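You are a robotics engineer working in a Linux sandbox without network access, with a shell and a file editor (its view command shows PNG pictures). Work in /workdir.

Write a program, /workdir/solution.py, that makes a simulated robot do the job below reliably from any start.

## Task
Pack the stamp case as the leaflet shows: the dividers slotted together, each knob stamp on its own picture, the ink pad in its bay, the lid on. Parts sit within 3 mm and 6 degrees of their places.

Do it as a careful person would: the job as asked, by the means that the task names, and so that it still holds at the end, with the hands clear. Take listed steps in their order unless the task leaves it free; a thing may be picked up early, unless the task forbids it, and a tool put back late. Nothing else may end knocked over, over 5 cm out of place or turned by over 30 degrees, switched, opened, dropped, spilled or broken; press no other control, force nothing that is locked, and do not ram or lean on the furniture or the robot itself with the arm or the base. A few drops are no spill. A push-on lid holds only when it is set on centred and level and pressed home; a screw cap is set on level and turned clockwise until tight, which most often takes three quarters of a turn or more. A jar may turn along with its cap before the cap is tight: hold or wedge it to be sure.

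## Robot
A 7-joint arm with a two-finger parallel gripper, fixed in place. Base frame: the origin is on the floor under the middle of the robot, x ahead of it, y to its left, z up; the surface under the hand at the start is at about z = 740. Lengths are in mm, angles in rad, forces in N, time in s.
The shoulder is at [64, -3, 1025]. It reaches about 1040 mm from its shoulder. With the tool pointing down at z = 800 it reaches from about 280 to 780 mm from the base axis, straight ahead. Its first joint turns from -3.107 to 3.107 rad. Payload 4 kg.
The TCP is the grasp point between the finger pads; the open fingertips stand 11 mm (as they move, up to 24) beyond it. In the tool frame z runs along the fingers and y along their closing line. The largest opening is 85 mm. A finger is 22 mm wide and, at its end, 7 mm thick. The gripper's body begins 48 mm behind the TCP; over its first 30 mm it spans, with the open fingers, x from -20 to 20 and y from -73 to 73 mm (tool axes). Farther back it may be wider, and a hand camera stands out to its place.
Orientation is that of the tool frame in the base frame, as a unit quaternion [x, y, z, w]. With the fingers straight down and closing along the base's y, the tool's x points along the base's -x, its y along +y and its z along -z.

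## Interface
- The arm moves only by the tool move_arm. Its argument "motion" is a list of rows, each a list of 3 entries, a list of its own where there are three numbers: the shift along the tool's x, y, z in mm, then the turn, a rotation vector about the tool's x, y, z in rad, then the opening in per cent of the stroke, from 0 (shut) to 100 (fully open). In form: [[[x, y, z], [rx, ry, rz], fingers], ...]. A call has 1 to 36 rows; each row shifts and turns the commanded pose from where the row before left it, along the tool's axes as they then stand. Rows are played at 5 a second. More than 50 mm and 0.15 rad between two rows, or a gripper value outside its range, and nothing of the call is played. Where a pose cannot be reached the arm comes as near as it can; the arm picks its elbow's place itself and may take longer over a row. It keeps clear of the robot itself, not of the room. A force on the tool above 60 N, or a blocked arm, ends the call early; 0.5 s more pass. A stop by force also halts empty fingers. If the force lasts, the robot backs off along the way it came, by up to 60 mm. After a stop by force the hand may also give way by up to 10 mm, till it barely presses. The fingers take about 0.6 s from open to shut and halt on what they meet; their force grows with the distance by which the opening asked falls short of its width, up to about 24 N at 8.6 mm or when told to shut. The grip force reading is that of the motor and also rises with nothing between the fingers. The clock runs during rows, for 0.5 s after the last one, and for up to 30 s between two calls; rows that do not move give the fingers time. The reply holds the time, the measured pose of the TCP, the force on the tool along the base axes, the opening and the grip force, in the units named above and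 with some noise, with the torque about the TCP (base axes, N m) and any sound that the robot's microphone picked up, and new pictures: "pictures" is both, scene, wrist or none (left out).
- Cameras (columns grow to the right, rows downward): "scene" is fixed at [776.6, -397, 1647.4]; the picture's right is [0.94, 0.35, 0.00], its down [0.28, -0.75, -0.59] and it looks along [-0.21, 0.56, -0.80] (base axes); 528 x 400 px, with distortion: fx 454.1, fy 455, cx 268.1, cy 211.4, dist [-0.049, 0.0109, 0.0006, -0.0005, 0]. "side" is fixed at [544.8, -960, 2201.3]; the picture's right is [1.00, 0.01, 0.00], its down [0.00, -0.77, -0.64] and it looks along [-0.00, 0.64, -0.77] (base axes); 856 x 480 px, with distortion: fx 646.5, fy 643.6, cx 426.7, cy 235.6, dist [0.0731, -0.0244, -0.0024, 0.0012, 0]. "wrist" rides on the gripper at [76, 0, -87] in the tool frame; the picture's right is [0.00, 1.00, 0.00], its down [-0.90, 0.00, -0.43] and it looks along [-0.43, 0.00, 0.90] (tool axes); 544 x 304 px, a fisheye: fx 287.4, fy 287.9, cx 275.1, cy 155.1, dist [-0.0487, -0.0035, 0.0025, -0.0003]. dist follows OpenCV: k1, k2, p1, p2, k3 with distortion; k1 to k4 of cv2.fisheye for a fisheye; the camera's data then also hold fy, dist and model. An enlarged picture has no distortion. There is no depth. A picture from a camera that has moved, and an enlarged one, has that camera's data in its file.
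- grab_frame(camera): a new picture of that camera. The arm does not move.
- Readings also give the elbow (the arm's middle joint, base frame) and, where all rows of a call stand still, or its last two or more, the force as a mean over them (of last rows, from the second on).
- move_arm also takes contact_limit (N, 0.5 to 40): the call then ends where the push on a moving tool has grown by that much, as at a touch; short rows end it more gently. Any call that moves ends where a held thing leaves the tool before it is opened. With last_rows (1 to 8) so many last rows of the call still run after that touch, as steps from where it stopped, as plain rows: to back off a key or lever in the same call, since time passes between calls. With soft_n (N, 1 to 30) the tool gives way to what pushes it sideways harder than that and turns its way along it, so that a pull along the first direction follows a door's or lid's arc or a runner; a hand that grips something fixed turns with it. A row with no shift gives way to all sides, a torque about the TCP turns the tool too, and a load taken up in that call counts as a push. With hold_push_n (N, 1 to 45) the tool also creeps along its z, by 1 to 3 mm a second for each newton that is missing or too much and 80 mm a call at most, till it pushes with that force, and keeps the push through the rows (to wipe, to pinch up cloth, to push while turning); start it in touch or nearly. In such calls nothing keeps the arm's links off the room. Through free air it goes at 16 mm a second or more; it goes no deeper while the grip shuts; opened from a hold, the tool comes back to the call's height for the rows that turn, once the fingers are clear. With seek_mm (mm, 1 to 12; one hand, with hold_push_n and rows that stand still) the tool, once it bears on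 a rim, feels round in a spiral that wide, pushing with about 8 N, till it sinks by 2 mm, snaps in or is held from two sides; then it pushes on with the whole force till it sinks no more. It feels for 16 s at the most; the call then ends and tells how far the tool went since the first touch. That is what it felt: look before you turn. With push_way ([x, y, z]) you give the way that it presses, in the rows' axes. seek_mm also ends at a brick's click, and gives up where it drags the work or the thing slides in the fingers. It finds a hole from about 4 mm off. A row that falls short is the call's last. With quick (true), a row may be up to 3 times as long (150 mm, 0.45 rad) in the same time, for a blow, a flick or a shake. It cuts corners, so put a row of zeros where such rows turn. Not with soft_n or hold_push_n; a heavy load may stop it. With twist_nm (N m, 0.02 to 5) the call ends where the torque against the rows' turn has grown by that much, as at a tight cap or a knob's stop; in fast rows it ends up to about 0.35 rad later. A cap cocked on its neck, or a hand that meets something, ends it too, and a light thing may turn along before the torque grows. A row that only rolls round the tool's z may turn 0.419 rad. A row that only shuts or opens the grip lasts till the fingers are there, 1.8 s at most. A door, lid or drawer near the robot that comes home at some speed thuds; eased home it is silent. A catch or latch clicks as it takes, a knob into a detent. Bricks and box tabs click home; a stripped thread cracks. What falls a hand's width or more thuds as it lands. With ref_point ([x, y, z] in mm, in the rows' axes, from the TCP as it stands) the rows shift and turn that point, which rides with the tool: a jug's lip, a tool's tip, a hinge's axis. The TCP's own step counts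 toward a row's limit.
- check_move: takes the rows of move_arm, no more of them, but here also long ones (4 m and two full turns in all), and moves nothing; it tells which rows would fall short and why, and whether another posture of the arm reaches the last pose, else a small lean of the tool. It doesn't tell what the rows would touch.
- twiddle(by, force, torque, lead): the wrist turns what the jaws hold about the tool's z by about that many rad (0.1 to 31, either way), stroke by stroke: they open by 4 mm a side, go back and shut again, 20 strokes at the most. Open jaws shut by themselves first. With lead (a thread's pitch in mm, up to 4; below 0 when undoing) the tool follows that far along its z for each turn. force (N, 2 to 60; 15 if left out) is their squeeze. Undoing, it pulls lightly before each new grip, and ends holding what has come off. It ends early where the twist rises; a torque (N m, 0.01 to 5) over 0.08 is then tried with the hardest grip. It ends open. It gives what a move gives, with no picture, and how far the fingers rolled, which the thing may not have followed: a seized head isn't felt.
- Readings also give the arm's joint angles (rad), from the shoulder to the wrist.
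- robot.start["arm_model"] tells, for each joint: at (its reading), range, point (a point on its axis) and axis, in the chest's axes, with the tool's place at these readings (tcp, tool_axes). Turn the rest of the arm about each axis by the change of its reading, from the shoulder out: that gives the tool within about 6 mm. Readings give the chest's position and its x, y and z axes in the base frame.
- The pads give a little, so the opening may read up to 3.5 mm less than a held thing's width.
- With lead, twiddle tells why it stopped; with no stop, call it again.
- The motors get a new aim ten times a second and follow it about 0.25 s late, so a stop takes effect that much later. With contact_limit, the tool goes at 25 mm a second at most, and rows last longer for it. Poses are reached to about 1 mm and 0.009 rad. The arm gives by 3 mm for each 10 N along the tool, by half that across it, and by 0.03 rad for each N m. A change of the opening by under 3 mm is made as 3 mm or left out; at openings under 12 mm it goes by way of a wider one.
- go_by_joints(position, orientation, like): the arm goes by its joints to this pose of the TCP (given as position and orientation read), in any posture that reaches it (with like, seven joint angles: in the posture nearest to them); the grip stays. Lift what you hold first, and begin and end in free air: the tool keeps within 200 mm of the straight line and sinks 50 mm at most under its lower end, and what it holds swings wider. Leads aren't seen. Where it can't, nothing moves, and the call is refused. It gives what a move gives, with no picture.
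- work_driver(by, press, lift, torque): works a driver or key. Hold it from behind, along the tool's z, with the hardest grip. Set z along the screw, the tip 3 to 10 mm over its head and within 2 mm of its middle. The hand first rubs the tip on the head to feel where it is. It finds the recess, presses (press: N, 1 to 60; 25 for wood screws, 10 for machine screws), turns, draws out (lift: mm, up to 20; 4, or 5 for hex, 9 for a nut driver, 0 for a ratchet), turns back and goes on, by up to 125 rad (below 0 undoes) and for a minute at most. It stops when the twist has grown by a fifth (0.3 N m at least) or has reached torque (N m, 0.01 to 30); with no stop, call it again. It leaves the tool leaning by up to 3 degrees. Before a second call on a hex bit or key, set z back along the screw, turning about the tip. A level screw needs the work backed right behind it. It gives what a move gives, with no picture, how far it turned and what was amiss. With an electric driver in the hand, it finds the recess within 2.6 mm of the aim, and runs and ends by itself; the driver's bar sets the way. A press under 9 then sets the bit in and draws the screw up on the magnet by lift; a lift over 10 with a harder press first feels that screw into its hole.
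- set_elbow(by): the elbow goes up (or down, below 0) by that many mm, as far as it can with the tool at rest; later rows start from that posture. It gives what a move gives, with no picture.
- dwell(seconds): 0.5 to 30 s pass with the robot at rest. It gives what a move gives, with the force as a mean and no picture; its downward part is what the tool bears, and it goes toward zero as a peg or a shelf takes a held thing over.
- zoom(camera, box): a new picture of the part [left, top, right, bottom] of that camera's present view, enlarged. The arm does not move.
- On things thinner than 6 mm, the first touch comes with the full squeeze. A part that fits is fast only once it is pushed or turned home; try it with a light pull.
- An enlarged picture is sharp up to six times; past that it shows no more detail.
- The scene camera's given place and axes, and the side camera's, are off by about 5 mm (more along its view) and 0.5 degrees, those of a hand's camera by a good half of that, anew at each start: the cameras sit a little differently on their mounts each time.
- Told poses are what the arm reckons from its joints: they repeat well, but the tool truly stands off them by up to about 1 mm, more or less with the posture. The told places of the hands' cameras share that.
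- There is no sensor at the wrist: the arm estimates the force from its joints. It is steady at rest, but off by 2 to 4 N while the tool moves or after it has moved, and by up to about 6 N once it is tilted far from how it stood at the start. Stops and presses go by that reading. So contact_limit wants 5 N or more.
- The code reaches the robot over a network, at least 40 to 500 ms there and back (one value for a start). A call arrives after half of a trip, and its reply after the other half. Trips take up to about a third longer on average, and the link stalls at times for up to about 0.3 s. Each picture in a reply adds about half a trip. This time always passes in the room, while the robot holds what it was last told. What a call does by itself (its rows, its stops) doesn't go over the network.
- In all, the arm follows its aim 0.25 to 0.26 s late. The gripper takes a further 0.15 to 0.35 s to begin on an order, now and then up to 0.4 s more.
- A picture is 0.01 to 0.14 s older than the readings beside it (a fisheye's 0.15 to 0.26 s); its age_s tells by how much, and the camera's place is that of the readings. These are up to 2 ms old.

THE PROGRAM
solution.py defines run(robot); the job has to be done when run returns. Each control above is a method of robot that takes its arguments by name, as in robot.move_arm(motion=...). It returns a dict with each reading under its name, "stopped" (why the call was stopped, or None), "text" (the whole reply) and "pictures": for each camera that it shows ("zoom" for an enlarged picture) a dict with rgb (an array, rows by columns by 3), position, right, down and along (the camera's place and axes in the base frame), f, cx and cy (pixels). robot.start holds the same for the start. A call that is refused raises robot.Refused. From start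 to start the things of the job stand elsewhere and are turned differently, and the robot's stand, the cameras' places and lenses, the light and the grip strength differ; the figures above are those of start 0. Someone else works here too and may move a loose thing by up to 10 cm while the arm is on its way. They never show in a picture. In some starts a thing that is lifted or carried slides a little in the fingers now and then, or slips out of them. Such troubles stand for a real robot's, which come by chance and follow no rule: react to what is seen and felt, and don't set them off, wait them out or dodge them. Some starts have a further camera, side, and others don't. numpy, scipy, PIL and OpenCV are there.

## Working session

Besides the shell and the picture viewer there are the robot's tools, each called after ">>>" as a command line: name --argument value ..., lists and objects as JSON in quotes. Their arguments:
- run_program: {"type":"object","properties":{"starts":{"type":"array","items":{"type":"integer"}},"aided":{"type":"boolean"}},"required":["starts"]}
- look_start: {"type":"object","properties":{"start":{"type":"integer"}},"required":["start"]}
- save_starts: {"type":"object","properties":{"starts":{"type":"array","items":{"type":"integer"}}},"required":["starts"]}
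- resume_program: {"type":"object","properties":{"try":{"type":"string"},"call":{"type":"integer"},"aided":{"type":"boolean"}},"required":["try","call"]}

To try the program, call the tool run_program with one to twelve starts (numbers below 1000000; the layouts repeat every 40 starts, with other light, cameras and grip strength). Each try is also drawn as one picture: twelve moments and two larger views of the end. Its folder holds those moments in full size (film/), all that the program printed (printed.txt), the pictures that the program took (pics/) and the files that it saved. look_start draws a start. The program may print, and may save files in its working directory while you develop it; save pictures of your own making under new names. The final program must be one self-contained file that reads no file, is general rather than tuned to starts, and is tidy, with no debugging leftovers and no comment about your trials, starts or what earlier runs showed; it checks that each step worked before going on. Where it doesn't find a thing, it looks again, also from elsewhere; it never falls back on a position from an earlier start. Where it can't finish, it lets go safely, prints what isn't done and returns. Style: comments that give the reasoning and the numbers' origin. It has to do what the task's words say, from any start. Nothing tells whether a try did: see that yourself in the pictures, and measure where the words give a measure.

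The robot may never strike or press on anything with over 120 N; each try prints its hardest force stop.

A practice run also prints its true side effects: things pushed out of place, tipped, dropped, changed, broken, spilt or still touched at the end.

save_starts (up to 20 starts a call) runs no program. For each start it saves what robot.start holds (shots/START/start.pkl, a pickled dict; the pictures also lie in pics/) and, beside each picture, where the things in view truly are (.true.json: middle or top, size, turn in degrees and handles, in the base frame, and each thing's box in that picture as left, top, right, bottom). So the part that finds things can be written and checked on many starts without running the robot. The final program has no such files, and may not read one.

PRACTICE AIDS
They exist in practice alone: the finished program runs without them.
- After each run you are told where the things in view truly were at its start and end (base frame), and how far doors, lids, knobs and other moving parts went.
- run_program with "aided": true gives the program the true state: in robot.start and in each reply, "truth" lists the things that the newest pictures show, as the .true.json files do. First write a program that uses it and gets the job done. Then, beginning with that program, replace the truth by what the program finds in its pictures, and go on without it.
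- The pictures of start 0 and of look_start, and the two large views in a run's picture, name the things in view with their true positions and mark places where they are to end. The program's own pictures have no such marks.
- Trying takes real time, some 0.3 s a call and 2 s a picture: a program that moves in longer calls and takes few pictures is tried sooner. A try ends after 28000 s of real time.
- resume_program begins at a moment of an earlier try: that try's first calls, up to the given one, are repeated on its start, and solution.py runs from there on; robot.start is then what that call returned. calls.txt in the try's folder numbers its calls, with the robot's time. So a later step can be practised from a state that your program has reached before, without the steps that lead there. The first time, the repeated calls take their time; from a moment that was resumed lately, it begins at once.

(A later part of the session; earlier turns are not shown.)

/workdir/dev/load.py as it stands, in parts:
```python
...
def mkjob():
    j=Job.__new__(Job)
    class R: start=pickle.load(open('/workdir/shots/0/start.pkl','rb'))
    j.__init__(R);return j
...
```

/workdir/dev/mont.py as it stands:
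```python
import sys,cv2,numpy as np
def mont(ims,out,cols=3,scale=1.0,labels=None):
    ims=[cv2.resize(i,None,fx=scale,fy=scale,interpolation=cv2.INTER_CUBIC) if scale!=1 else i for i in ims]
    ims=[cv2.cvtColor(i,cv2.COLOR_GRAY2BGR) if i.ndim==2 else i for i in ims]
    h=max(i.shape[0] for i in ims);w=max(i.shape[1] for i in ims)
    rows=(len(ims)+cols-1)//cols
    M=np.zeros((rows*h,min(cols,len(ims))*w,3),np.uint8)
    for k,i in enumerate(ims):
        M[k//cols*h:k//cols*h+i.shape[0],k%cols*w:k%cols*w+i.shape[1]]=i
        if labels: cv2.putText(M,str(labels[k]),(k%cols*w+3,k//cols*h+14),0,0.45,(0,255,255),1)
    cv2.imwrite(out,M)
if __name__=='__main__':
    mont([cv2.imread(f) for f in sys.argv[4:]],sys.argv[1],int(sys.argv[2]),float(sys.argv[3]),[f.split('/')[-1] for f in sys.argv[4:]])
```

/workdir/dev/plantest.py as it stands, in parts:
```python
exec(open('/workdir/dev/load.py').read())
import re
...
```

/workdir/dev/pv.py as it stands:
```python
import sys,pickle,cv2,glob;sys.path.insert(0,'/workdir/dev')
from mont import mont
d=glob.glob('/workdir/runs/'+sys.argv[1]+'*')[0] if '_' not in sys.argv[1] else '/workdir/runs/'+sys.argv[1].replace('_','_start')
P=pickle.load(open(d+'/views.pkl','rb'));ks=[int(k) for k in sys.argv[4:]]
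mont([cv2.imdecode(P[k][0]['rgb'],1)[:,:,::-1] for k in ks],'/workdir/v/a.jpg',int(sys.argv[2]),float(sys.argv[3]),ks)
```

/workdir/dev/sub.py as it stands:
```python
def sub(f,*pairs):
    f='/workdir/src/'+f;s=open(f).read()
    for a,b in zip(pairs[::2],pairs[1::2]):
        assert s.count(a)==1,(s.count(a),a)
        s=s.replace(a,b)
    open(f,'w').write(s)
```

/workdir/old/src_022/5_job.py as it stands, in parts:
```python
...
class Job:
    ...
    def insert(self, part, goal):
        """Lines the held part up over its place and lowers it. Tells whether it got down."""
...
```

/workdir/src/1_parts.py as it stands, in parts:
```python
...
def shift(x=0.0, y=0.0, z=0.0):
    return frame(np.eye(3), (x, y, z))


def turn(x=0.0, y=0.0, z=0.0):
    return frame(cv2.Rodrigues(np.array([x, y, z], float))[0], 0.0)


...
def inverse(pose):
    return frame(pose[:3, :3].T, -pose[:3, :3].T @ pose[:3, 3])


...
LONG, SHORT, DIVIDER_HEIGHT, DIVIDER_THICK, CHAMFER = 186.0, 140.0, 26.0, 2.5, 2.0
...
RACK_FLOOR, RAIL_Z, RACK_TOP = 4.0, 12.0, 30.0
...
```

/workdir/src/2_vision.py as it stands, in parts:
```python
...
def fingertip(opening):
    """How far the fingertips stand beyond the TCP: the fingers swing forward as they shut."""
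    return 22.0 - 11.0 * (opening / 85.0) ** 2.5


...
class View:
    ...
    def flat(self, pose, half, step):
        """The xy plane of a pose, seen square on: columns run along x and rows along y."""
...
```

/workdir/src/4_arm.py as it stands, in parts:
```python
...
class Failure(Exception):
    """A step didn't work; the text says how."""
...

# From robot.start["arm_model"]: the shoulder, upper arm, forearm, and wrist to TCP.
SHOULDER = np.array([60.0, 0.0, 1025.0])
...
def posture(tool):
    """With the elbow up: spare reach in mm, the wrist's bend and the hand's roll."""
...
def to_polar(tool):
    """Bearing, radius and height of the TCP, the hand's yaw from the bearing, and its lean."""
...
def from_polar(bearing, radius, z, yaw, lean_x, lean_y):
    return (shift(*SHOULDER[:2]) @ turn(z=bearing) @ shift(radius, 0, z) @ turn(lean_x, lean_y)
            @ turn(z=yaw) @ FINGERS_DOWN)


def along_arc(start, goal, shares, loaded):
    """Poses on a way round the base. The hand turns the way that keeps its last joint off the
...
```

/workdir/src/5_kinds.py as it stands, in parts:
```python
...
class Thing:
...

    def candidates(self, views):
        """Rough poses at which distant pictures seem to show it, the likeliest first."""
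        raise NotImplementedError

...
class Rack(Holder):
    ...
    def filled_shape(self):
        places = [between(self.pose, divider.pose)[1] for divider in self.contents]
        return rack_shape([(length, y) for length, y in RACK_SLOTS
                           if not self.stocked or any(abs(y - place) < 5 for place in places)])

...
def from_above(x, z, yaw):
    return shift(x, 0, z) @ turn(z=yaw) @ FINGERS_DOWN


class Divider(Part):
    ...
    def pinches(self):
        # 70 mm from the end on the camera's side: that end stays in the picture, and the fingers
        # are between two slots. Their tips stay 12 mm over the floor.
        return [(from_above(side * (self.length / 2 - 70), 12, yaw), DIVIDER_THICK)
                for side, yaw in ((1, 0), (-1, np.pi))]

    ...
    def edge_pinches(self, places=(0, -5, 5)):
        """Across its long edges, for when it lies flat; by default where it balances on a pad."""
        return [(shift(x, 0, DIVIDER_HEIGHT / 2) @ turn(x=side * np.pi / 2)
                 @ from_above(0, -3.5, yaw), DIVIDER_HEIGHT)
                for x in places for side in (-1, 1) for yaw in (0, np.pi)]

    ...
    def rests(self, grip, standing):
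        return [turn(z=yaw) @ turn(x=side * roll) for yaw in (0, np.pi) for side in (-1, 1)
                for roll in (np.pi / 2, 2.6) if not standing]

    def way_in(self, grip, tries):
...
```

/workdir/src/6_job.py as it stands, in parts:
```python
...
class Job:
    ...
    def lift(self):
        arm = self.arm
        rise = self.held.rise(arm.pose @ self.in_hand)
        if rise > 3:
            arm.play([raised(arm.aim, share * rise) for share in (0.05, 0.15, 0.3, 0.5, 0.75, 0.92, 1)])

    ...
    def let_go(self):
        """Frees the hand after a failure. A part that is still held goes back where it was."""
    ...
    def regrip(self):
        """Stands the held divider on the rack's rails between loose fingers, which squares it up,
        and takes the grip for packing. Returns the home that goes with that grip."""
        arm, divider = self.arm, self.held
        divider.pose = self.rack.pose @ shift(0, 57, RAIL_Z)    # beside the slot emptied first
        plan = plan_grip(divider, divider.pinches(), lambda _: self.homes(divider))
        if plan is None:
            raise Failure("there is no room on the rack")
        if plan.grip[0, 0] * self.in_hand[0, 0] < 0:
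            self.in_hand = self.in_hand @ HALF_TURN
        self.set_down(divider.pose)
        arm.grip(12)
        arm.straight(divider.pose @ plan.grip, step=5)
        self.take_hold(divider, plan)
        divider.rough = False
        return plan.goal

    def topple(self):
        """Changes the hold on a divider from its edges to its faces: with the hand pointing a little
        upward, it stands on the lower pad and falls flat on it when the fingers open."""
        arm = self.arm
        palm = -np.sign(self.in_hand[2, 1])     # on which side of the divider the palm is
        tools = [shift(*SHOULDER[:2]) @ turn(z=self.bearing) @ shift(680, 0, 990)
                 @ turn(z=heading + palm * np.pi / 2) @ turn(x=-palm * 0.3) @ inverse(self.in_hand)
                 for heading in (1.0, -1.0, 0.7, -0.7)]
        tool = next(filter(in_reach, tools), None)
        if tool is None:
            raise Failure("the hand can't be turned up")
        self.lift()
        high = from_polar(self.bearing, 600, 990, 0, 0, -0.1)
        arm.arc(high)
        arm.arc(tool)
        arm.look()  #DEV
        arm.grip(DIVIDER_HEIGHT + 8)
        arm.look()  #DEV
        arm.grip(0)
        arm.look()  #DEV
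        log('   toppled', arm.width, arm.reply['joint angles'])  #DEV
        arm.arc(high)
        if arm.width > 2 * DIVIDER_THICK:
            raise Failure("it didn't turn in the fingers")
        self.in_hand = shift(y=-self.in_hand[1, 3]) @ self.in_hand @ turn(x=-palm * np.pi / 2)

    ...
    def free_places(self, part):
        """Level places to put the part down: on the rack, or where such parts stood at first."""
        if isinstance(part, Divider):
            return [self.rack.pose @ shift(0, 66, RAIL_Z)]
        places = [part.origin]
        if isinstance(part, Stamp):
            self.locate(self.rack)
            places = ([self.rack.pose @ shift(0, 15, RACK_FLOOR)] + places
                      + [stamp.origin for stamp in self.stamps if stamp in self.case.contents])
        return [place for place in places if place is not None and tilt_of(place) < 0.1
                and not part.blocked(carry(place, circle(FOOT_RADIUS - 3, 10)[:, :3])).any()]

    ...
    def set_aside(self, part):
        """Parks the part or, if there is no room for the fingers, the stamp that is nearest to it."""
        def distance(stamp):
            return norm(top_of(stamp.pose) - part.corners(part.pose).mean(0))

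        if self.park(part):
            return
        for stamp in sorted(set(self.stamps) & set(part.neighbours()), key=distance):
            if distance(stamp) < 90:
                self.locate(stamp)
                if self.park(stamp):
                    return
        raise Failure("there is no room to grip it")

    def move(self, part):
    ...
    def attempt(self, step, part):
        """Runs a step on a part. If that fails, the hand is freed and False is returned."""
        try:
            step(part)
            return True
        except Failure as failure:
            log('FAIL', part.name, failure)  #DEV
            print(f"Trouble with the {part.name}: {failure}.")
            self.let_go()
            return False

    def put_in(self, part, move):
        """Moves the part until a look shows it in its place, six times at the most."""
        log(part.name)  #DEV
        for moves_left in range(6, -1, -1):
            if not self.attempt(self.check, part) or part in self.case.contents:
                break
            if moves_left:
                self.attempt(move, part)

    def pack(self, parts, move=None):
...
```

```bash
cd /workdir && grep 'INJECT\|FAIL\|rough\|grip\|PARK\|topp\|STOP\|MISS\|SOUND\|down' runs/027_start22/log.txt | cut -c1-150 | uniq -f2 | head -100
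```

```text
c85 v39    grip [-23.0 -0.0 34.0 | yaw 180.0 tilt 180.0] 2.5 16.5 [(0, 2.3), (0, 1.7)] 232
c91 v40    gripped 2.4 [-0.8 0.6 0.3 | -1 3 1]
c93 v40    SOUND heard: thud
c94 v40 INJECT long divider 2 [690.8 113.9 860.1 | yaw 135.0 tilt 179.8]
c94 v40 FAIL long divider it slipped out of the fingers
c115 v48       rough 0.88 [711.5 77.0 744.8 | yaw -44.9 tilt 0.3] [-0.9 0.0 0.6 | -41 -14 13]
c119 v50    grip [1.2 -0.0 34.6 | yaw 180.0 tilt 176.0] 2.5 16.5 [(4, 2.3), (4, 2.3)] 1508
c123 v50    STOP stopped in row 5: the force on the tool changed by as much as was aske [712.2 76.4 782.8 | yaw 134.9 tilt 176.1] [1.7 0.5 2.4] 16.8
c124 v50    gripped 2.4 [0.3 0.2 -3.7 | 3 3 3]
c124 v50    grip [-23.0 -0.0 34.0 | yaw 180.0 tilt 180.0] 2.5 16.5 [(0, 2.3), (0, 1.7)] 232
c125 v50    STOP stopped in row 5: the held thing left the tool; the commanded pose is  [711.6 77.2 831.4 | yaw 135.0 tilt 176.3] [-0.5  0.1 -2.2] 0.0
c125 v50 FAIL long divider it slipped out of the fingers
c132 v52       rough 0.29 [713.0 42.3 763.6 | yaw -44.7 tilt 14.4] [-7.1 6.4 3.8 | -246 47 11]
c145 v58       rough 0.89 [711.0 76.8 745.2 | yaw -44.8 tilt 1.4] [-0.6 0.3 -0.3 | 27 0 8]
c149 v60    grip [1.2 -0.0 34.6 | yaw 180.0 tilt 176.0] 2.5 16.5 [(3, 2.3), (3, 2.3)] 1456
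c155 v60    gripped 2.4 [-0.7 -0.6 -3.0 | 1 2 2]
c155 v60    grip [-23.0 -0.0 34.0 | yaw 180.0 tilt 180.0] 2.5 16.5 [(0, 2.3), (0, 1.7)] 232
c162 v60    down [0.3 0.5 1.2 | 2 -4 0] [ 2.5  1.5 -0.2]
c165 v60    gripped 2.4 [0.6 -0.8 0.2 | 2 6 1]
c172 v62    down [-1.1 0.6 3.0 | 0 -1 1] [ 0.1 -1.9  1.9]
c188 v69    grip [-23.0 -0.0 34.0 | yaw 180.0 tilt 180.0] 2.5 16.5 [(0, 2.3), (0, 1.7)] 232
c195 v70    gripped 2.4 [0.5 0.4 -0.3 | -1 3 1]
c198 v70 INJECT long divider 12 [542.7 302.5 861.2 | yaw 135.0 tilt 179.6]
c198 v70 FAIL long divider it slipped out of the fingers
c218 v78       rough 0.92 [577.5 263.8 768.7 | yaw -44.8 tilt 11.2] [0.6 -0.1 -0.1 | -49 27 3]
c224 v81    grip [3.5 -0.0 35.4 | yaw 180.0 tilt 168.0] 2.5 16.5 [(1, 1.9), (1, 1.9)] 1456
c229 v81    gripped 2.4 [0.0 0.7 -0.3 | -3 0 3]
c229 v81    grip [-23.0 -0.0 34.0 | yaw 180.0 tilt 180.0] 2.5 16.5 [(0, 2.3), (0, 1.7)] 232
c234 v81    down [0.5 0.3 0.6 | -2 -1 -1] [-0.1  2.5  1.9]
c237 v81    gripped 2.4 [0.2 0.5 0.6 | -3 -3 3]
c249 v83    down [0.0 0.5 2.6 | 1 1 -1] [0.4 0.6 3.6]
c265 v90    grip [-0.0 -0.0 34.0 | yaw 180.0 tilt 180.0] 2.5 16.5 [(0, 2.4), (0, 0.1)] 232
c271 v91    gripped 2.4 [0.5 0.6 -0.4 | 4 -0 4]
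c274 v91 INJECT short divider 16 [522.1 344.6 857.6 | yaw 46.9 tilt 179.7]
c274 v91 FAIL short divider it slipped out of the fingers
c292 v99       rough 0.78 [541.3 320.8 781.0 | yaw 54.2 tilt 88.5] [0.8 -4.7 -0.3 | -79 13 19]
c297 v102    grip [0.0 -17.9 13.0 | yaw 0.0 tilt 90.0] 26.0 40.0 [(1, 0.4), (1, 0.4)] 348
c301 v102    gripped 25.9 [0.9 0.3 -2.6 | 2 -1 -1]
c309 v105    toppled 2.4 [-0.227, 1.337, -0.595, 1.297, -1.375, 1.363, 0.967]
c310 v105    grip [-0.0 -0.0 34.0 | yaw 180.0 tilt 180.0] 2.5 16.5 [(0, 2.3), (0, 0.1)] 232
c315 v105    down [-0.1 0.1 0.2 | 2 -2 2] [ 2.1 -0.9 -0.9]
c318 v105    gripped 2.4 [0.6 -0.9 -0.5 | 3 3 -2]
c319 v105    STOP stopped in row 7: the held thing left the tool; the commanded pose is  [713.0 32.3 854.3 | yaw 135.1 tilt 179.7] [ 3.   1.  -2.4] 0.
c319 v105 FAIL short divider it slipped out of the fingers
c325 v107    grip [-0.0 -0.0 34.0 | yaw 180.0 tilt 180.0] 2.5 16.5 [(0, 2.3), (0, 0.1)] 232
c331 v108    gripped 2.4 [0.3 0.1 -0.3 | 1 1 -0]
c345 v110    down [-0.8 -0.3 2.4 | -3 -3 -1] [2.2 3.1 2.6]
c360 v117    grip [-0.0 -0.0 34.0 | yaw 180.0 tilt 180.0] 2.5 16.5 [(0, 2.4), (0, 0.2)] 232
c366 v118    gripped 2.4 [0.7 0.0 0.7 | -0 3 1]
c367 v118    STOP stopped in row 6: the held thing left the tool; the commanded pose is  [650.6 -30.3 851.0 | yaw 135.0 tilt 179.9] [ 0.7  0.3 -1.9] 0
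c367 v118 FAIL short divider it slipped out of the fingers
c386 v126       rough 0.74 [651.2 -30.3 761.9 | yaw -45.0 tilt 88.8] [0.4 3.0 1.3 | 213 -4 0]
c390 v128 FAIL short divider there is no room to grip it
c394 v130       rough 0.73 [650.8 -30.2 762.1 | yaw -45.1 tilt 88.5] [-0.3 0.2 0.1 | -6 -1 -2]
c398 v132 FAIL short divider there is no room to grip it
c402 v134       rough 0.73 [651.2 -30.4 761.7 | yaw -44.9 tilt 89.1] [0.4 -0.4 -0.1 | 11 2 -3]
c406 v136 FAIL short divider there is no room to grip it
c410 v138       rough 0.73 [651.3 -30.2 761.6 | yaw -45.2 tilt 87.7] [-0.1 -0.1 -0.2 | -23 -4 2]
c415 v140 FAIL short divider there is no room to grip it
c419 v142       rough 0.73 [651.3 -30.2 761.7 | yaw -45.2 tilt 89.1] [0.0 0.1 0.1 | 24 -1 -0]
c423 v144 FAIL short divider there is no room to grip it
c427 v146       rough 0.74 [651.1 -30.5 762.1 | yaw -45.1 tilt 88.9] [0.1 0.3 0.3 | -4 1 -2]
c435 v150    grip [-0.0 -0.0 34.0 | yaw 180.0 tilt 180.0] 2.5 16.5 [(0, 2.4), (0, 0.3)] 232
c442 v151    gripped 2.4 [0.2 1.0 -0.6 | -1 1 2]
c445 v151 INJECT short divider 14 [584.2 278.0 858.5 | yaw 47.2 tilt 179.8]
c445 v151 FAIL short divider it slipped out of the fingers
c462 v159       rough 0.78 [597.6 254.4 781.6 | yaw 49.7 tilt 91.7] [-0.0 -4.3 0.7 | -180 -3 8]
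c467 v162    grip [0.0 -17.9 13.0 | yaw 0.0 tilt 90.0] 26.0 40.0 [(2, 0.4), (2, 0.4)] 348
c472 v162    gripped 25.9 [0.2 -3.6 -2.7 | 4 -0 -4]
c480 v165    toppled 2.4 [-0.246, 1.353, -0.644, 1.295, -1.333, 1.332, 0.969]
c481 v165    grip [-0.0 -0.0 34.0 | yaw 180.0 tilt 180.0] 2.5 16.5 [(0, 2.3), (0, 0.3)] 232
c486 v165    down [-0.2 0.3 1.0 | 2 1 0] [0.3 1.8 2.2]
c489 v165    gripped 2.4 [-0.5 0.4 -1.4 | -2 1 -0]
c490 v165    STOP stopped in row 7: the held thing left the tool; the commanded pose is  [714.1 32.4 855.5 | yaw 135.0 tilt 179.7] [ 1.1 -1.7 -2.1] 0.
c490 v165 FAIL short divider it slipped out of the fingers
c496 v167    grip [-0.0 -0.0 34.0 | yaw 180.0 tilt 180.0] 2.5 16.5 [(0, 2.3), (0, 0.3)] 232
c502 v168    gripped 2.4 [0.3 -0.3 -0.7 | -1 -1 1]
c510 v170    down [-0.5 -0.4 1.3 | -5 4 -2] [ 1.8  0.  -0.9]
c521 v175       rough 0.75 [649.1 -32.0 761.8 | yaw -44.5 tilt 91.0] [-0.4 -0.3 2.5 | 37 11 -8]
c525 v177    grip [-0.0 17.9 13.0 | yaw 180.0 tilt 90.0] 26.0 40.0 [(2, 2.5), (2, 2.5)] 336
c530 v177    gripped 25.9 [0.4 0.6 -0.8 | 5 0 3]
c539 v180    toppled 2.4 [-0.051, 1.253, -0.243, 1.299, -1.641, 1.609, 0.976]
c541 v180    grip [-0.0 -0.0 34.0 | yaw 180.0 tilt 180.0] 2.5 16.5 [(0, 2.3), (0, 0.2)] 232
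c543 v180 INJECT short divider 18 [719.9 25.6 841.6 | yaw 134.8 tilt 179.9]
c543 v180 FAIL short divider it slipped out of the fingers
c549 v182       rough 0.82 [720.1 26.3 755.6 | yaw -45.0 tilt 1.6] [9.4 0.6 -3.9 | -19 20 1]
c553 v184    grip [-0.0 -0.0 34.0 | yaw 180.0 tilt 180.0] 2.5 16.5 [(2, 2.3), (2, 2.3)] 1456
c558 v184    gripped 2.4 [-0.4 0.0 1.1 | 1 2 -1]
c558 v184    grip [-0.0 -0.0 34.0 | yaw 180.0 tilt 180.0] 2.5 16.5 [(0, 2.3), (0, 0.2)] 232
c567 v184    down [-0.4 -0.4 -0.0 | -0 4 0] [2.5 0.9 0.1]
c570 v184    gripped 2.4 [-0.8 -0.6 1.3 | 3 3 -0]
c580 v186    STOP stopped in row 19: the force on the tool changed by as much as was ask [555.0 324.3 797.6 | yaw 44.8 tilt 177.8] [1.2 0.3 0.3] 2.4
c580 v186    down [-0.5 0.4 12.6 | 1 7 1] [1.2 0.3 0.3]
c588 v188    STOP stopped in row 19: the force on the tool changed by as much as was ask [555.3 323.5 797.6 | yaw 44.9 tilt 178.0] [1.3 1.9 0.1] 2.4
c588 v188    down [0.0 0.5 12.5 | -1 3 2] [1.3 1.9 0.1]
c597 v190    STOP stopped in row 19: the force on the tool changed by as much as was ask [555.2 324.3 797.7 | yaw 44.8 tilt 178.0] [ 0.3 -1.5 -1.6] 2.
c597 v190    down [-0.4 0.7 12.8 | 2 1 -1] [ 0.3 -1.5 -1.6]
c597 v190    grip [-0.0 -0.0 34.0 | yaw 180.0 tilt 180.0] 2.5 16.5 [(0, 2.3), (0, 0.2)] 232
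c606 v190    STOP stopped in row 7: the force on the tool changed by as much as was aske [715.3 31.6 804.5 | yaw 134.6 tilt 178.0] [ 1.7  2.  -1.8] 2.
c606 v190    down [1.0 1.3 13.2 | 6 -2 -5] [ 1.7  2.  -1.8]
```

```bash
cd /workdir && sed -n '/^c570/,$p' runs/027_start22/log.txt | cut -c1-170; for r in 025_start1[0-9] 026_* 027_*; do grep -h -B1 'in hand short' runs/$r/log.txt | grep refit | cut -c60-; done | head -60
```

```text
c570 v184    gripped 2.4 [-0.8 -0.6 1.3 | 3 3 -0]
c573 v185       refit case 0.94 [-0.1 0.2 -0.0 | 0 -1 0]
c574 v186       ends -0.2 6.53
c574 v186       refit 0.76 [549.4 317.0 822.6 | yaw -135.0 tilt 0.1] [-0.4 0.4 -0.1 | -0 -0 4] free 0.92 [0.2 -0.5 -1.9 | -18 -23 -1]
c574 v186    in hand short divider 2.4 [-0.2 -0.2 -2.0 | -18 -24 3]
c579 v186       settle 3 0.43
c580 v186    STOP stopped in row 19: the force on the tool changed by as much as was ask [555.0 324.3 797.6 | yaw 44.8 tilt 177.8] [1.2 0.3 0.3] 2.4
c580 v186    down [-0.5 0.4 12.6 | 1 7 1] [1.2 0.3 0.3]
c583 v187       refit case 0.92 [0.1 -0.5 0.0 | 0 -1 2]
c584 v188       ends 0.8 6.35
c584 v188       refit 0.9 [547.6 317.3 823.3 | yaw -135.0 tilt 0.4] [0.7 0.1 -0.0 | -0 -0 0] free 0.91 [0.0 -0.1 -1.4 | -3 -5 -0]
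c584 v188    in hand short divider 2.4 [0.7 0.1 -0.0 | -0 -0 0]
c587 v188       settle 1 0.19
c588 v188    STOP stopped in row 19: the force on the tool changed by as much as was ask [555.3 323.5 797.6 | yaw 44.9 tilt 178.0] [1.3 1.9 0.1] 2.4
c588 v188    down [0.0 0.5 12.5 | -1 3 2] [1.3 1.9 0.1]
c591 v189       refit case 0.93 [0.2 0.2 -0.2 | 0 -1 -1]
c592 v190       ends -0.2 6.2
c592 v190       refit 0.89 [548.5 317.9 823.8 | yaw -135.0 tilt 0.3] [-0.2 -0.3 -0.1 | -0 -0 -2] free 0.92 [0.1 -0.1 -1.5 | -3 -6 -1]
c592 v190    in hand short divider 2.4 [-0.2 -0.3 -0.1 | -0 -0 -2]
c596 v190       settle 2 0.39
c597 v190    STOP stopped in row 19: the force on the tool changed by as much as was ask [555.2 324.3 797.7 | yaw 44.8 tilt 178.0] [ 0.3 -1.5 -1.6] 2.4
c597 v190    down [-0.4 0.7 12.8 | 2 1 -1] [ 0.3 -1.5 -1.6]
c597 v190    grip [-0.0 -0.0 34.0 | yaw 180.0 tilt 180.0] 2.5 16.5 [(0, 2.3), (0, 0.2)] 232
c605 v190       settle 4 0.51
c606 v190    STOP stopped in row 7: the force on the tool changed by as much as was aske [715.3 31.6 804.5 | yaw 134.6 tilt 178.0] [ 1.7  2.  -1.8] 2.4
c606 v190    down [1.0 1.3 13.2 | 6 -2 -5] [ 1.7  2.  -1.8]
c609 v190    gripped 2.4 [1.0 -1.3 0.6 | 3 -3 -2]
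c613 v191       refit case 0.95 [0.1 0.4 0.2 | 1 -1 -1]
c614 v192       ends 0.6 6.92
c614 v192       refit 0.9 [548.0 317.0 823.4 | yaw -134.9 tilt 0.2] [0.4 -0.2 0.0 | 0 0 1] free 0.89 [0.0 0.0 0.6 | -0 -3 0]
c614 v192    in hand short divider 2.4 [0.4 -0.2 0.0 | 0 0 1]
c616 v192       settle 0 0.39
c617 v192    down [-0.2 0.3 2.4 | 1 1 3] [ 1.1 -0.9  2. ]
c623 v194       refit 0.93 [556.1 324.6 752.5 | yaw -134.9 tilt 0.1] [0.3 0.2 -0.4 | -0 1 2] free 0.95 [-0.0 -0.0 -0.0 | -0 2 -0]
c624 v195       refit case 0.91 [0.1 0.4 0.2 | 1 -0 -2]
c624 v195    OFF short divider [0.7 0.1 -0.6 | -0 1 4]
ilt 0.1] [-0.7 0.4 0.0 | 1 -0 -5] free 1.0 [0.0 0.1 0.9 | 4 -4 0]
ilt 0.3] [-1.2 0.8 0.0 | 1 -0 -14] free 1.0 [0.1 0.1 0.8 | 6 -4 0]
ilt 0.1] [-0.1 0.1 -0.0 | 1 -0 1] free 1.0 [0.0 0.1 0.7 | 6 -3 0]
ilt 0.2] [0.3 0.1 0.0 | 1 -0 -2] free 1.0 [0.1 0.1 0.9 | 5 -32 -0]
ilt 0.3] [-0.3 1.0 -0.0 | 0 -0 -6] free 1.0 [0.1 0.0 0.9 | 1 -9 -0]
ilt 0.6] [0.1 -0.2 0.0 | 0 -0 1] free 1.0 [0.2 0.0 1.0 | 2 -9 -0]
lt 0.3] [0.1 -1.3 0.0 | -0 -0 -4] free 0.94 [0.1 -0.0 -0.0 | -1 -6 -0]
ilt 0.3] [0.0 -0.2 -0.0 | 1 -0 1] free 1.0 [0.1 0.1 0.2 | 6 -5 0]
ilt 0.1] [-0.0 -0.7 -0.0 | 0 -0 -1] free 0.99 [0.1 0.0 0.3 | 2 -6 -0]
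ilt 0.2] [-0.1 1.0 -0.0 | 0 -0 -8] free 0.91 [0.0 0.1 0.2 | 4 -2 -0]
ilt 0.2] [-0.4 0.0 0.0 | 0 0 -6] free 0.99 [-0.2 0.1 0.6 | 2 5 0]
lt 0.2] [-0.1 -0.0 -0.0 | -0 -0 -5] free 1.0 [0.1 -0.0 0.3 | -1 -4 0]
ilt 0.3] [0.5 0.3 0.0 | -0 -0 0] free 1.0 [0.0 -0.0 1.0 | -1 -5 -0]
ilt 0.4] [0.7 -0.2 0.0 | 0 -0 -7] free 1.0 [0.0 0.0 1.3 | 1 -4 0]
tilt 0.5] [0.8 0.5 0.0 | 0 -0 -3] free 0.98 [0.0 0.1 0.8 | 4 -4 0]
lt 0.0] [0.1 0.0 0.0 | -0 -0 -7] free 0.97 [0.0 -0.1 1.4 | -4 -7 -1]
ilt 0.5] [-0.7 0.4 0.0 | 0 -0 -7] free 0.98 [-0.2 -0.0 1.5 | -3 19 -1]
ilt 0.4] [-0.7 -0.2 0.0 | 0 -0 -7] free 0.97 [0.1 0.1 1.1 | 2 -7 0]
ilt 0.3] [-0.1 -0.2 -0.0 | 0 -0 -0] free 0.99 [0.1 0.1 0.2 | 2 -8 0]
ilt 0.4] [-0.1 0.2 -0.0 | -0 -0 2] free 1.0 [0.1 -0.0 0.1 | -1 -11 0]
ilt 0.1] [-0.2 0.5 -0.0 | -0 -0 2] free 0.99 [0.1 -0.0 0.4 | -0 -7 -0]
ilt 0.3] [-0.1 -0.1 -0.0 | 0 -0 -3] free 0.99 [0.1 0.0 0.1 | 1 -5 -0]
ilt 0.2] [0.3 -0.1 0.0 | 0 0 -7] free 0.99 [0.1 0.0 0.1 | 2 -5 -0]
ilt 0.2] [0.2 -0.7 0.0 | 0 0 -3] free 1.0 [0.1 0.0 0.3 | 1 -7 -0]
ilt 0.4] [0.2 -0.3 0.1 | 0 0 -5] free 0.98 [0.0 0.0 0.5 | 3 -2 -0]
ilt 0.3] [-0.0 0.0 -0.0 | 0 -0 -6] free 1.0 [0.0 0.0 0.4 | 2 -4 -0]
ilt 0.1] [0.4 -0.0 0.0 | 0 0 -6] free 1.0 [-0.0 0.1 0.7 | 4 -2 0]
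ilt 0.2] [0.3 -0.3 0.1 | 0 0 -2] free 0.99 [-0.0 0.0 1.3 | 5 -3 1]
ilt 0.3] [0.2 -0.4 0.0 | 0 -0 -2] free 0.97 [0.0 0.0 0.9 | 6 -6 1]
ilt 0.1] [-0.3 -0.3 -0.0 | -0 -0 -1] free 0.93 [0.0 -0.0 0.9 | 2 -6 0]
tilt 0.0] [-0.2 -0.5 0.0 | 0 -0 -0] free 1.0 [0.1 -0.0 1.0 | 1 -23 -0]
tilt 0.1] [-0.3 -0.2 -0.0 | 0 -0 1] free 0.99 [0.1 0.0 0.9 | 2 -28 0]
tilt 0.5] [0.3 -0.1 0.0 | 0 0 1] free 0.94 [0.1 0.0 0.5 | 1 -5 -0]
tilt 0.2] [0.2 -0.2 0.1 | 0 0 -3] free 0.93 [0.0 0.1 0.6 | 1 -3 0]
tilt 0.1] [-0.4 0.4 -0.1 | -0 -0 4] free 0.92 [0.2 -0.5 -1.9 | -18 -23 -1]
ilt 0.4] [0.7 0.1 -0.0 | -0 -0 0] free 0.91 [0.0 -0.1 -1.4 | -3 -5 -0]
tilt 0.3] [-0.2 -0.3 -0.1 | -0 -0 -2] free 0.92 [0.1 -0.1 -1.5 | -3 -6 -1]
ilt 0.2] [0.4 -0.2 0.0 | 0 0 1] free 0.89 [0.0 0.0 0.6 | -0 -3 0]
```

```bash
cd /workdir && python3 dev/pv.py 027_22 3 0.8 186 192 185 103 104 105
```

```text
(no output)
```

View /workdir/v/a.jpg

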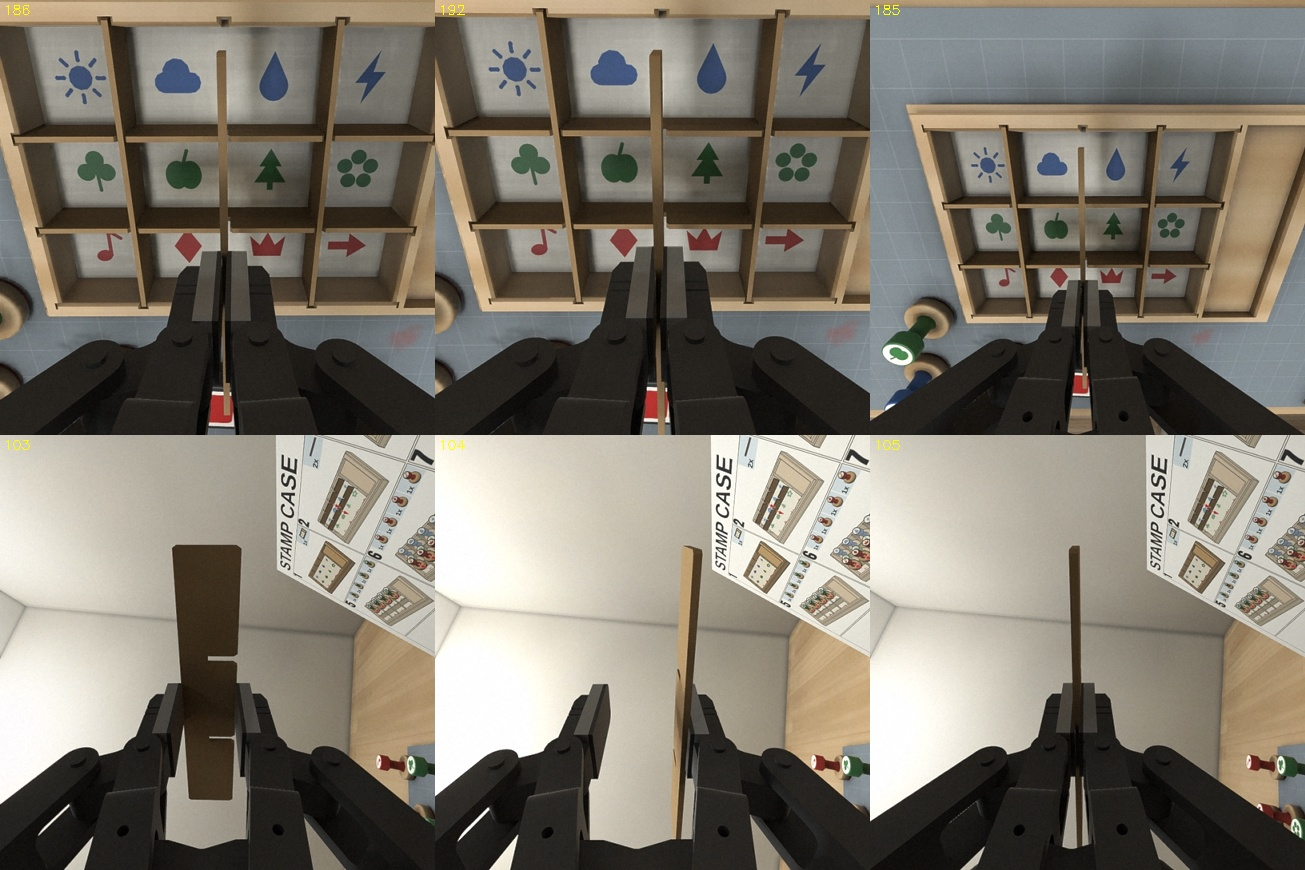

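```bash
cd /workdir && python3 - <<'E'
import sys;sys.path.insert(0,'dev')
from sub import sub
sub('6_job.py','''        tools = [shift(*SHOULDER[:2]) @ turn(z=self.bearing) @ shift(680, 0, 990)
                 @ turn(z=heading + palm * np.pi / 2) @ turn(x=-palm * 0.3) @ inverse(self.in_hand)
                 for heading in (1.0, -1.0, 0.7, -0.7)]
        tool = next(filter(in_reach, tools), None)
        if tool is None:
            raise Failure("the hand can't be turned up")
        self.lift()
        high = from_polar(self.bearing, 600, 990, 0, 0, -0.1)
''','''        tool = min((shift(*SHOULDER[:2]) @ turn(z=self.bearing) @ shift(680, 0, 990)
                    @ turn(z=heading + palm * np.pi / 2) @ turn(x=-palm * 0.3) @ inverse(self.in_hand)
                    for heading in (1.0, -1.0)), key=lambda tool: abs(posture(tool)[2]))
        high = from_polar(self.bearing, 600, 990, to_polar(tool)[3], 0, 0)
        self.lift()
''','''        divider.pose = self.rack.pose @ shift(0, 57, RAIL_Z)    # beside the slot emptied first
''','''        divider.pose = self.rack.free_spot()
''','''            return [self.rack.pose @ shift(0, 66, RAIL_Z)]
''','''            return [self.rack.free_spot() @ shift(y=y) for y in (0, 10)]
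''','''        raise Failure("there is no room to grip it")
''','''        raise NoRoom
''','''        """Runs a step on a part. If that fails, the hand is freed and False is returned."""
        try:
            step(part)
            return True
''','''        """Runs a step on a part. If that fails, the hand is freed and the Failure is returned."""
        try:
            step(part)
            return None
''','''            self.let_go()
            return False
''','''            self.let_go()
            return failure
''','''            if not self.attempt(self.check, part) or part in self.case.contents:
                break
            if moves_left:
                self.attempt(move, part)
''','''            if (self.attempt(self.check, part) or part in self.case.contents or not moves_left
                    or isinstance(self.attempt(move, part), NoRoom)):
                break
''')
sub('4_arm.py','''# From robot.start["arm_model"]''','''class NoRoom(Failure):
    def __init__(self):
        super().__init__("there is no room to grip it")


# From robot.start["arm_model"]''')
sub('5_kinds.py','''    def candidates(self, views):
        shape = self.filled_shape()
''','''    def free_spot(self):
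        """A place on the rails between the first two slots, clear of a divider in the second."""
        return self.pose @ shift(0, 57 if len(self.contents) > 3 else 49.5, RAIL_Z)

    def candidates(self, views):
        shape = self.filled_shape()
''','''Their tips stay 12 mm over the floor.
        return [(from_above(side * (self.length / 2 - 70), 12, yaw), DIVIDER_THICK)''','''Their tips stay 7 mm over the floor.
        return [(from_above(side * (self.length / 2 - 70), 7, yaw), DIVIDER_THICK)''',
'''        return [turn(z=yaw) @ turn(x=side * roll) for yaw in (0, np.pi) for side in (-1, 1)
                for roll in (np.pi / 2, 2.6) if not standing]
''','''        # Flat, or upside down and leaning so far that it falls flat.
        return [turn(z=yaw) @ turn(x=side * roll) @ shift(z=-share * DIVIDER_HEIGHT)
                for yaw in (0, np.pi) for side in (-1, 1)
                for roll, share in ((np.pi / 2, 0.5), (2.5, 1)) if not standing]
''')
E
cat > /tmp/a.py <<'E'
exec(open('/workdir/dev/load.py').read())
j=mkjob();d=j.dividers[2]
for pinch,w in d.edge_pinches((0,)):
    ih=inverse(pinch@shift(z=-fingertip(w)));palm=-np.sign(ih[2,1])
    tool = min((shift(*SHOULDER[:2]) @ turn(z=j.bearing) @ shift(680, 0, 990)
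                    @ turn(z=heading + palm * np.pi / 2) @ turn(x=-palm * 0.3) @ inverse(ih)
                    for heading in (1.0, -1.0)), key=lambda tool: abs(posture(tool)[2]))
    high = from_polar(j.bearing, 600, 990, to_polar(tool)[3], 0, 0)
    print(to_polar(tool),np.array([posture(p) for p in along_arc(high,tool,np.linspace(0,1,5),True)]).T)
E
python3 /tmp/a.py; dev/build.sh dev /tmp/x.py
```

```text
[  0.47 668.9  997.12   0.54  -1.6   -0.97] [[ 75.39 126.68 165.94 176.36 148.49]
 [  1.47   1.16   1.15   1.41   1.77]
 [  0.54   0.16  -0.38  -0.79  -0.96]]
[  0.42 668.9  997.12  -0.54   1.6   -0.97] [[ 75.39 126.68 165.94 176.36 148.49]
 [  1.47   1.16   1.15   1.41   1.77]
 [ -0.54  -0.16   0.38   0.79   0.96]]
[  0.42 668.9  997.12  -0.54   1.6   -0.97] [[ 75.39 126.68 165.94 176.36 148.49]
 [  1.47   1.16   1.15   1.41   1.77]
 [ -0.54  -0.16   0.38   0.79   0.96]]
[  0.47 668.9  997.12   0.54  -1.6   -0.97] [[ 75.39 126.68 165.94 176.36 148.49]
 [  1.47   1.16   1.15   1.41   1.77]
 [  0.54   0.16  -0.38  -0.79  -0.96]]
2175 solution.py
```

>>> run_program --starts '[23,24,25]'

```text
start 23: the program ran to its end; ended at 963 s after 491 calls; force stops 0; side effects: none; picture: runs/028_start23/film.png
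truly, at the start (base frame, mm): stamp case middle [569.0, 308.0, 762.0], turned -45.0 degrees; long divider middle [692.0, 20.0, 764.0], turned -45.0 degrees; long divider middle [715.0, 43.0, 764.0], turned -45.0 degrees; short divider middle [622.0, -50.0, 764.0], turned -45.0 degrees; short divider middle [645.0, -27.0, 764.0], turned -45.0 degrees; short divider middle [668.0, -4.0, 764.0], turned -45.0 degrees; sun knob stamp middle [301.0, 259.0, 772.0], turned 132.0 degrees; cloud knob stamp middle [462.0, 238.0, 772.0], turned 68.0 degrees; raindrop knob stamp middle [269.0, 380.0, 772.0], turned 166.0 degrees; lightning knob stamp middle [284.0, 474.0, 772.0], turned -108.0 degrees; clover knob stamp middle [395.0, 496.0, 772.0], turned -23.0 degrees; apple knob stamp middle [379.0, 280.0, 772.0], turned 82.0 degrees; spruce knob stamp middle [497.0, 511.0, 772.0], turned -109.0 degrees; blossom knob stamp middle [344.0, 547.0, 772.0], turned -51.0 degrees; note knob stamp middle [291.0, 654.0, 770.0], turned -23.0 degrees; diamond knob stamp middle [433.0, 578.0, 772.0], turned -167.0 degrees
truly, at the end (base frame, mm): stamp case middle [570.0, 309.0, 762.0], turned -45.0 degrees; long divider middle [535.0, 312.0, 765.0], turned -45.0 degrees; long divider middle [567.0, 345.0, 765.0], turned 135.0 degrees; short divider middle [584.0, 296.0, 765.0], turned -135.0 degrees; short divider middle [551.0, 329.0, 765.0], turned -135.0 degrees; short divider middle [518.0, 361.0, 765.0], turned -135.0 degrees; sun knob stamp middle [301.0, 259.0, 772.0], turned 132.0 degrees; cloud knob stamp middle [462.0, 238.0, 772.0], turned 68.0 degrees; raindrop knob stamp middle [269.0, 380.0, 772.0], turned 166.0 degrees; lightning knob stamp middle [284.0, 474.0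, 772.0], turned -108.0 degrees; clover knob stamp middle [395.0, 496.0, 772.0], turned -23.0 degrees; apple knob stamp middle [379.0, 280.0, 772.0], turned 82.0 degrees; spruce knob stamp middle [497.0, 511.0, 772.0], turned -109.0 degrees; blossom knob stamp middle [344.0, 547.0, 772.0], turned -51.0 degrees; note knob stamp middle [291.0, 654.0, 770.0], turned -23.0 degrees; diamond knob stamp middle [433.0, 578.0, 772.0], turned -167.0 degrees
Trouble with the long divider: it slipped out of the fingers.
Trouble with the long divider: it slipped out of the fingers.
Trouble with the short divider: it slipped out of the fingers.
Trouble with the short divider: it slipped out of the fingers.
Trouble with the short divider: it slipped out of the fingers.
Trouble with the short divider: it slipped out of the fingers.
missing []

start 24: the program ran to its end; ended at 1608 s after 788 calls; force stops 0; side effects: none; picture: runs/028_start24/film.png
truly, at the start (base frame, mm): stamp case middle [558.0, 318.0, 762.0], turned -44.0 degrees; long divider middle [685.0, 32.0, 764.0], turned -44.0 degrees; long divider middle [708.0, 56.0, 764.0], turned -44.0 degrees; short divider middle [616.0, -39.0, 764.0], turned -44.0 degrees; short divider middle [639.0, -15.0, 764.0], turned -44.0 degrees; short divider middle [662.0, 8.0, 764.0], turned -44.0 degrees; sun knob stamp middle [285.0, 286.0, 772.0], turned -78.0 degrees; cloud knob stamp middle [400.0, 303.0, 772.0], turned -121.0 degrees; raindrop knob stamp middle [225.0, 445.0, 772.0], turned -60.0 degrees; lightning knob stamp middle [359.0, 663.0, 772.0], turned -162.0 degrees; clover knob stamp middle [370.0, 515.0, 772.0], turned 49.0 degrees; apple knob stamp middle [340.0, 388.0, 772.0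], turned -101.0 degrees; spruce knob stamp middle [463.0, 553.0, 772.0], turned 114.0 degrees; blossom knob stamp middle [329.0, 553.0, 772.0], turned -50.0 degrees; note knob stamp middle [201.0, 584.0, 770.0], turned -109.0 degrees; diamond knob stamp middle [311.0, 456.0, 772.0], turned -44.0 degrees
truly, at the end (base frame, mm): stamp case middle [558.0, 319.0, 762.0], turned -44.0 degrees; long divider middle [523.0, 321.0, 765.0], turned -44.0 degrees; long divider middle [555.0, 354.0, 765.0], turned 136.0 degrees; short divider middle [564.0, 363.0, 779.0], turned -127.0 degrees; short divider middle [539.0, 338.0, 765.0], turned -134.0 degrees; short divider middle [505.0, 370.0, 765.0], turned -134.0 degrees; sun knob stamp middle [285.0, 286.0, 772.0], turned -78.0 degrees; cloud knob stamp middle [400.0, 303.0, 772.0], turned -121.0 degrees; raindrop knob stamp middle [225.0, 445.0, 772.0], turned -60.0 degrees; lightning knob stamp middle [359.0, 663.0, 772.0], turned -162.0 degrees; clover knob stamp middle [370.0, 515.0, 772.0], turned 49.0 degrees; apple knob stamp middle [340.0, 388.0, 772.0], turned -101.0 degrees; spruce knob stamp middle [463.0, 553.0, 772.0], turned 114.0 degrees; blossom knob stamp middle [329.0, 553.0, 772.0], turned -50.0 degrees; note knob stamp middle [201.0, 584.0, 770.0], turned -109.0 degrees; diamond knob stamp middle [311.0, 456.0, 772.0], turned -44.0 degrees
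Trouble with the long divider: it slipped out of the fingers.
Trouble with the long divider: it slipped out of the fingers.
Trouble with the long divider: it slipped out of the fingers.
Trouble with the short divider: it slipped out of the fingers.
Trouble with the short divider: it slipped out of the fingers.
Trouble with the short divider: it slipped out of the fingers.
Trouble with the short divider: it slipped out of the fingers.
Trouble with the short divider: the short divider wasn't found.
Trouble with the short divider: the short divider wasn't found.
Trouble with the short divider: the short divider wasn't found.
GiveUp
missing ['short divider']

start 25: the program ran to its end; ended at 3344 s after 1812 calls; force stops 1, the hardest at 60 N; side effects: none; picture: runs/028_start25/film.png
truly, at the start (base frame, mm): stamp case middle [542.0, 342.0, 762.0], turned -45.0 degrees; long divider middle [663.0, 53.0, 764.0], turned -45.0 degrees; long divider middle [686.0, 76.0, 764.0], turned -45.0 degrees; short divider middle [592.0, -16.0, 764.0], turned -45.0 degrees; short divider middle [616.0, 7.0, 764.0], turned -45.0 degrees; short divider middle [639.0, 30.0, 764.0], turned -45.0 degrees; sun knob stamp middle [193.0, 366.0, 772.0], turned -160.0 degrees; cloud knob stamp middle [440.0, 555.0, 772.0], turned -149.0 degrees; raindrop knob stamp middle [260.0, 539.0, 772.0], turned -60.0 degrees; lightning knob stamp middle [385.0, 646.0, 772.0], turned 18.0 degrees; clover knob stamp middle [365.0, 435.0, 772.0], turned 126.0 degrees; apple knob stamp middle [374.0, 344.0, 772.0], turned -144.0 degrees; spruce knob stamp middle [245.0, 412.0, 772.0], turned 137.0 degrees; blossom knob stamp middle [416.0, 470.0, 772.0], turned 45.0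 degrees; note knob stamp middle [306.0, 728.0, 770.0], turned 96.0 degrees; diamond knob stamp middle [306.0, 377.0, 772.0], turned -67.0 degrees
truly, at the end (base frame, mm): stamp case middle [560.0, 366.0, 762.0], turned -52.0 degrees; long divider middle [525.0, 373.0, 765.0], turned -52.0 degrees; long divider middle [562.0, 401.0, 765.0], turned -52.0 degrees; short divider middle [544.0, 388.0, 765.0], turned -142.0 degrees; short divider middle [550.0, 346.0, 779.0], turned -136.0 degrees; short divider middle [515.0, 424.0, 765.0], turned 38.0 degrees; sun knob stamp middle [194.0, 367.0, 772.0], turned -160.0 degrees; cloud knob stamp middle [440.0, 555.0, 772.0], turned -149.0 degrees; raindrop knob stamp middle [261.0, 539.0, 772.0], turned -60.0 degrees; lightning knob stamp middle [386.0, 646.0, 772.0], turned 18.0 degrees; clover knob stamp middle [365.0, 435.0, 772.0], turned 126.0 degrees; apple knob stamp middle [374.0, 345.0, 772.0], turned -144.0 degrees; spruce knob stamp middle [245.0, 412.0, 772.0], turned 137.0 degrees; blossom knob stamp middle [416.0, 470.0, 772.0], turned 45.0 degrees; note knob stamp middle [305.0, 729.0, 770.0], turned 97.0 degrees; diamond knob stamp middle [307.0, 377.0, 772.0], turned -67.0 degrees
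Trouble with the long divider: it slipped out of the fingers.
Trouble with the long divider: it slipped out of the fingers.
Trouble with the short divider: it slipped out of the fingers.
Trouble with the short divider: it slipped out of the fingers.
Trouble with the short divider: the short divider wasn't found.
Trouble with the short divider: it slipped out of the fingers.
Trouble with the short divider: the short divider wasn't found.
Trouble with the short divider: it slipped out of the fingers.
Trouble with the short divider: the arm didn't reach the place.
Trouble putting the short divider back: the arm didn't reach the place.
Trouble with the short divider: the fingers didn't close on it.
Trouble with the short divider: it didn't go in.
Trouble with the short divider: it didn't go in.
Trouble with the short divider: it didn't go in.
Trouble with the short divider: the short divider wasn't found.
Trouble with the short divider: it didn't go in.
Trouble with the short divider: it didn't go in.
Trouble with the short divider: it didn't go in.
Trouble with the short divider: it didn't go in.
Trouble with the short divider: it didn't go in.
Trouble with the short divider: the short divider wasn't found.
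GiveUp
missing ['short divider']
```

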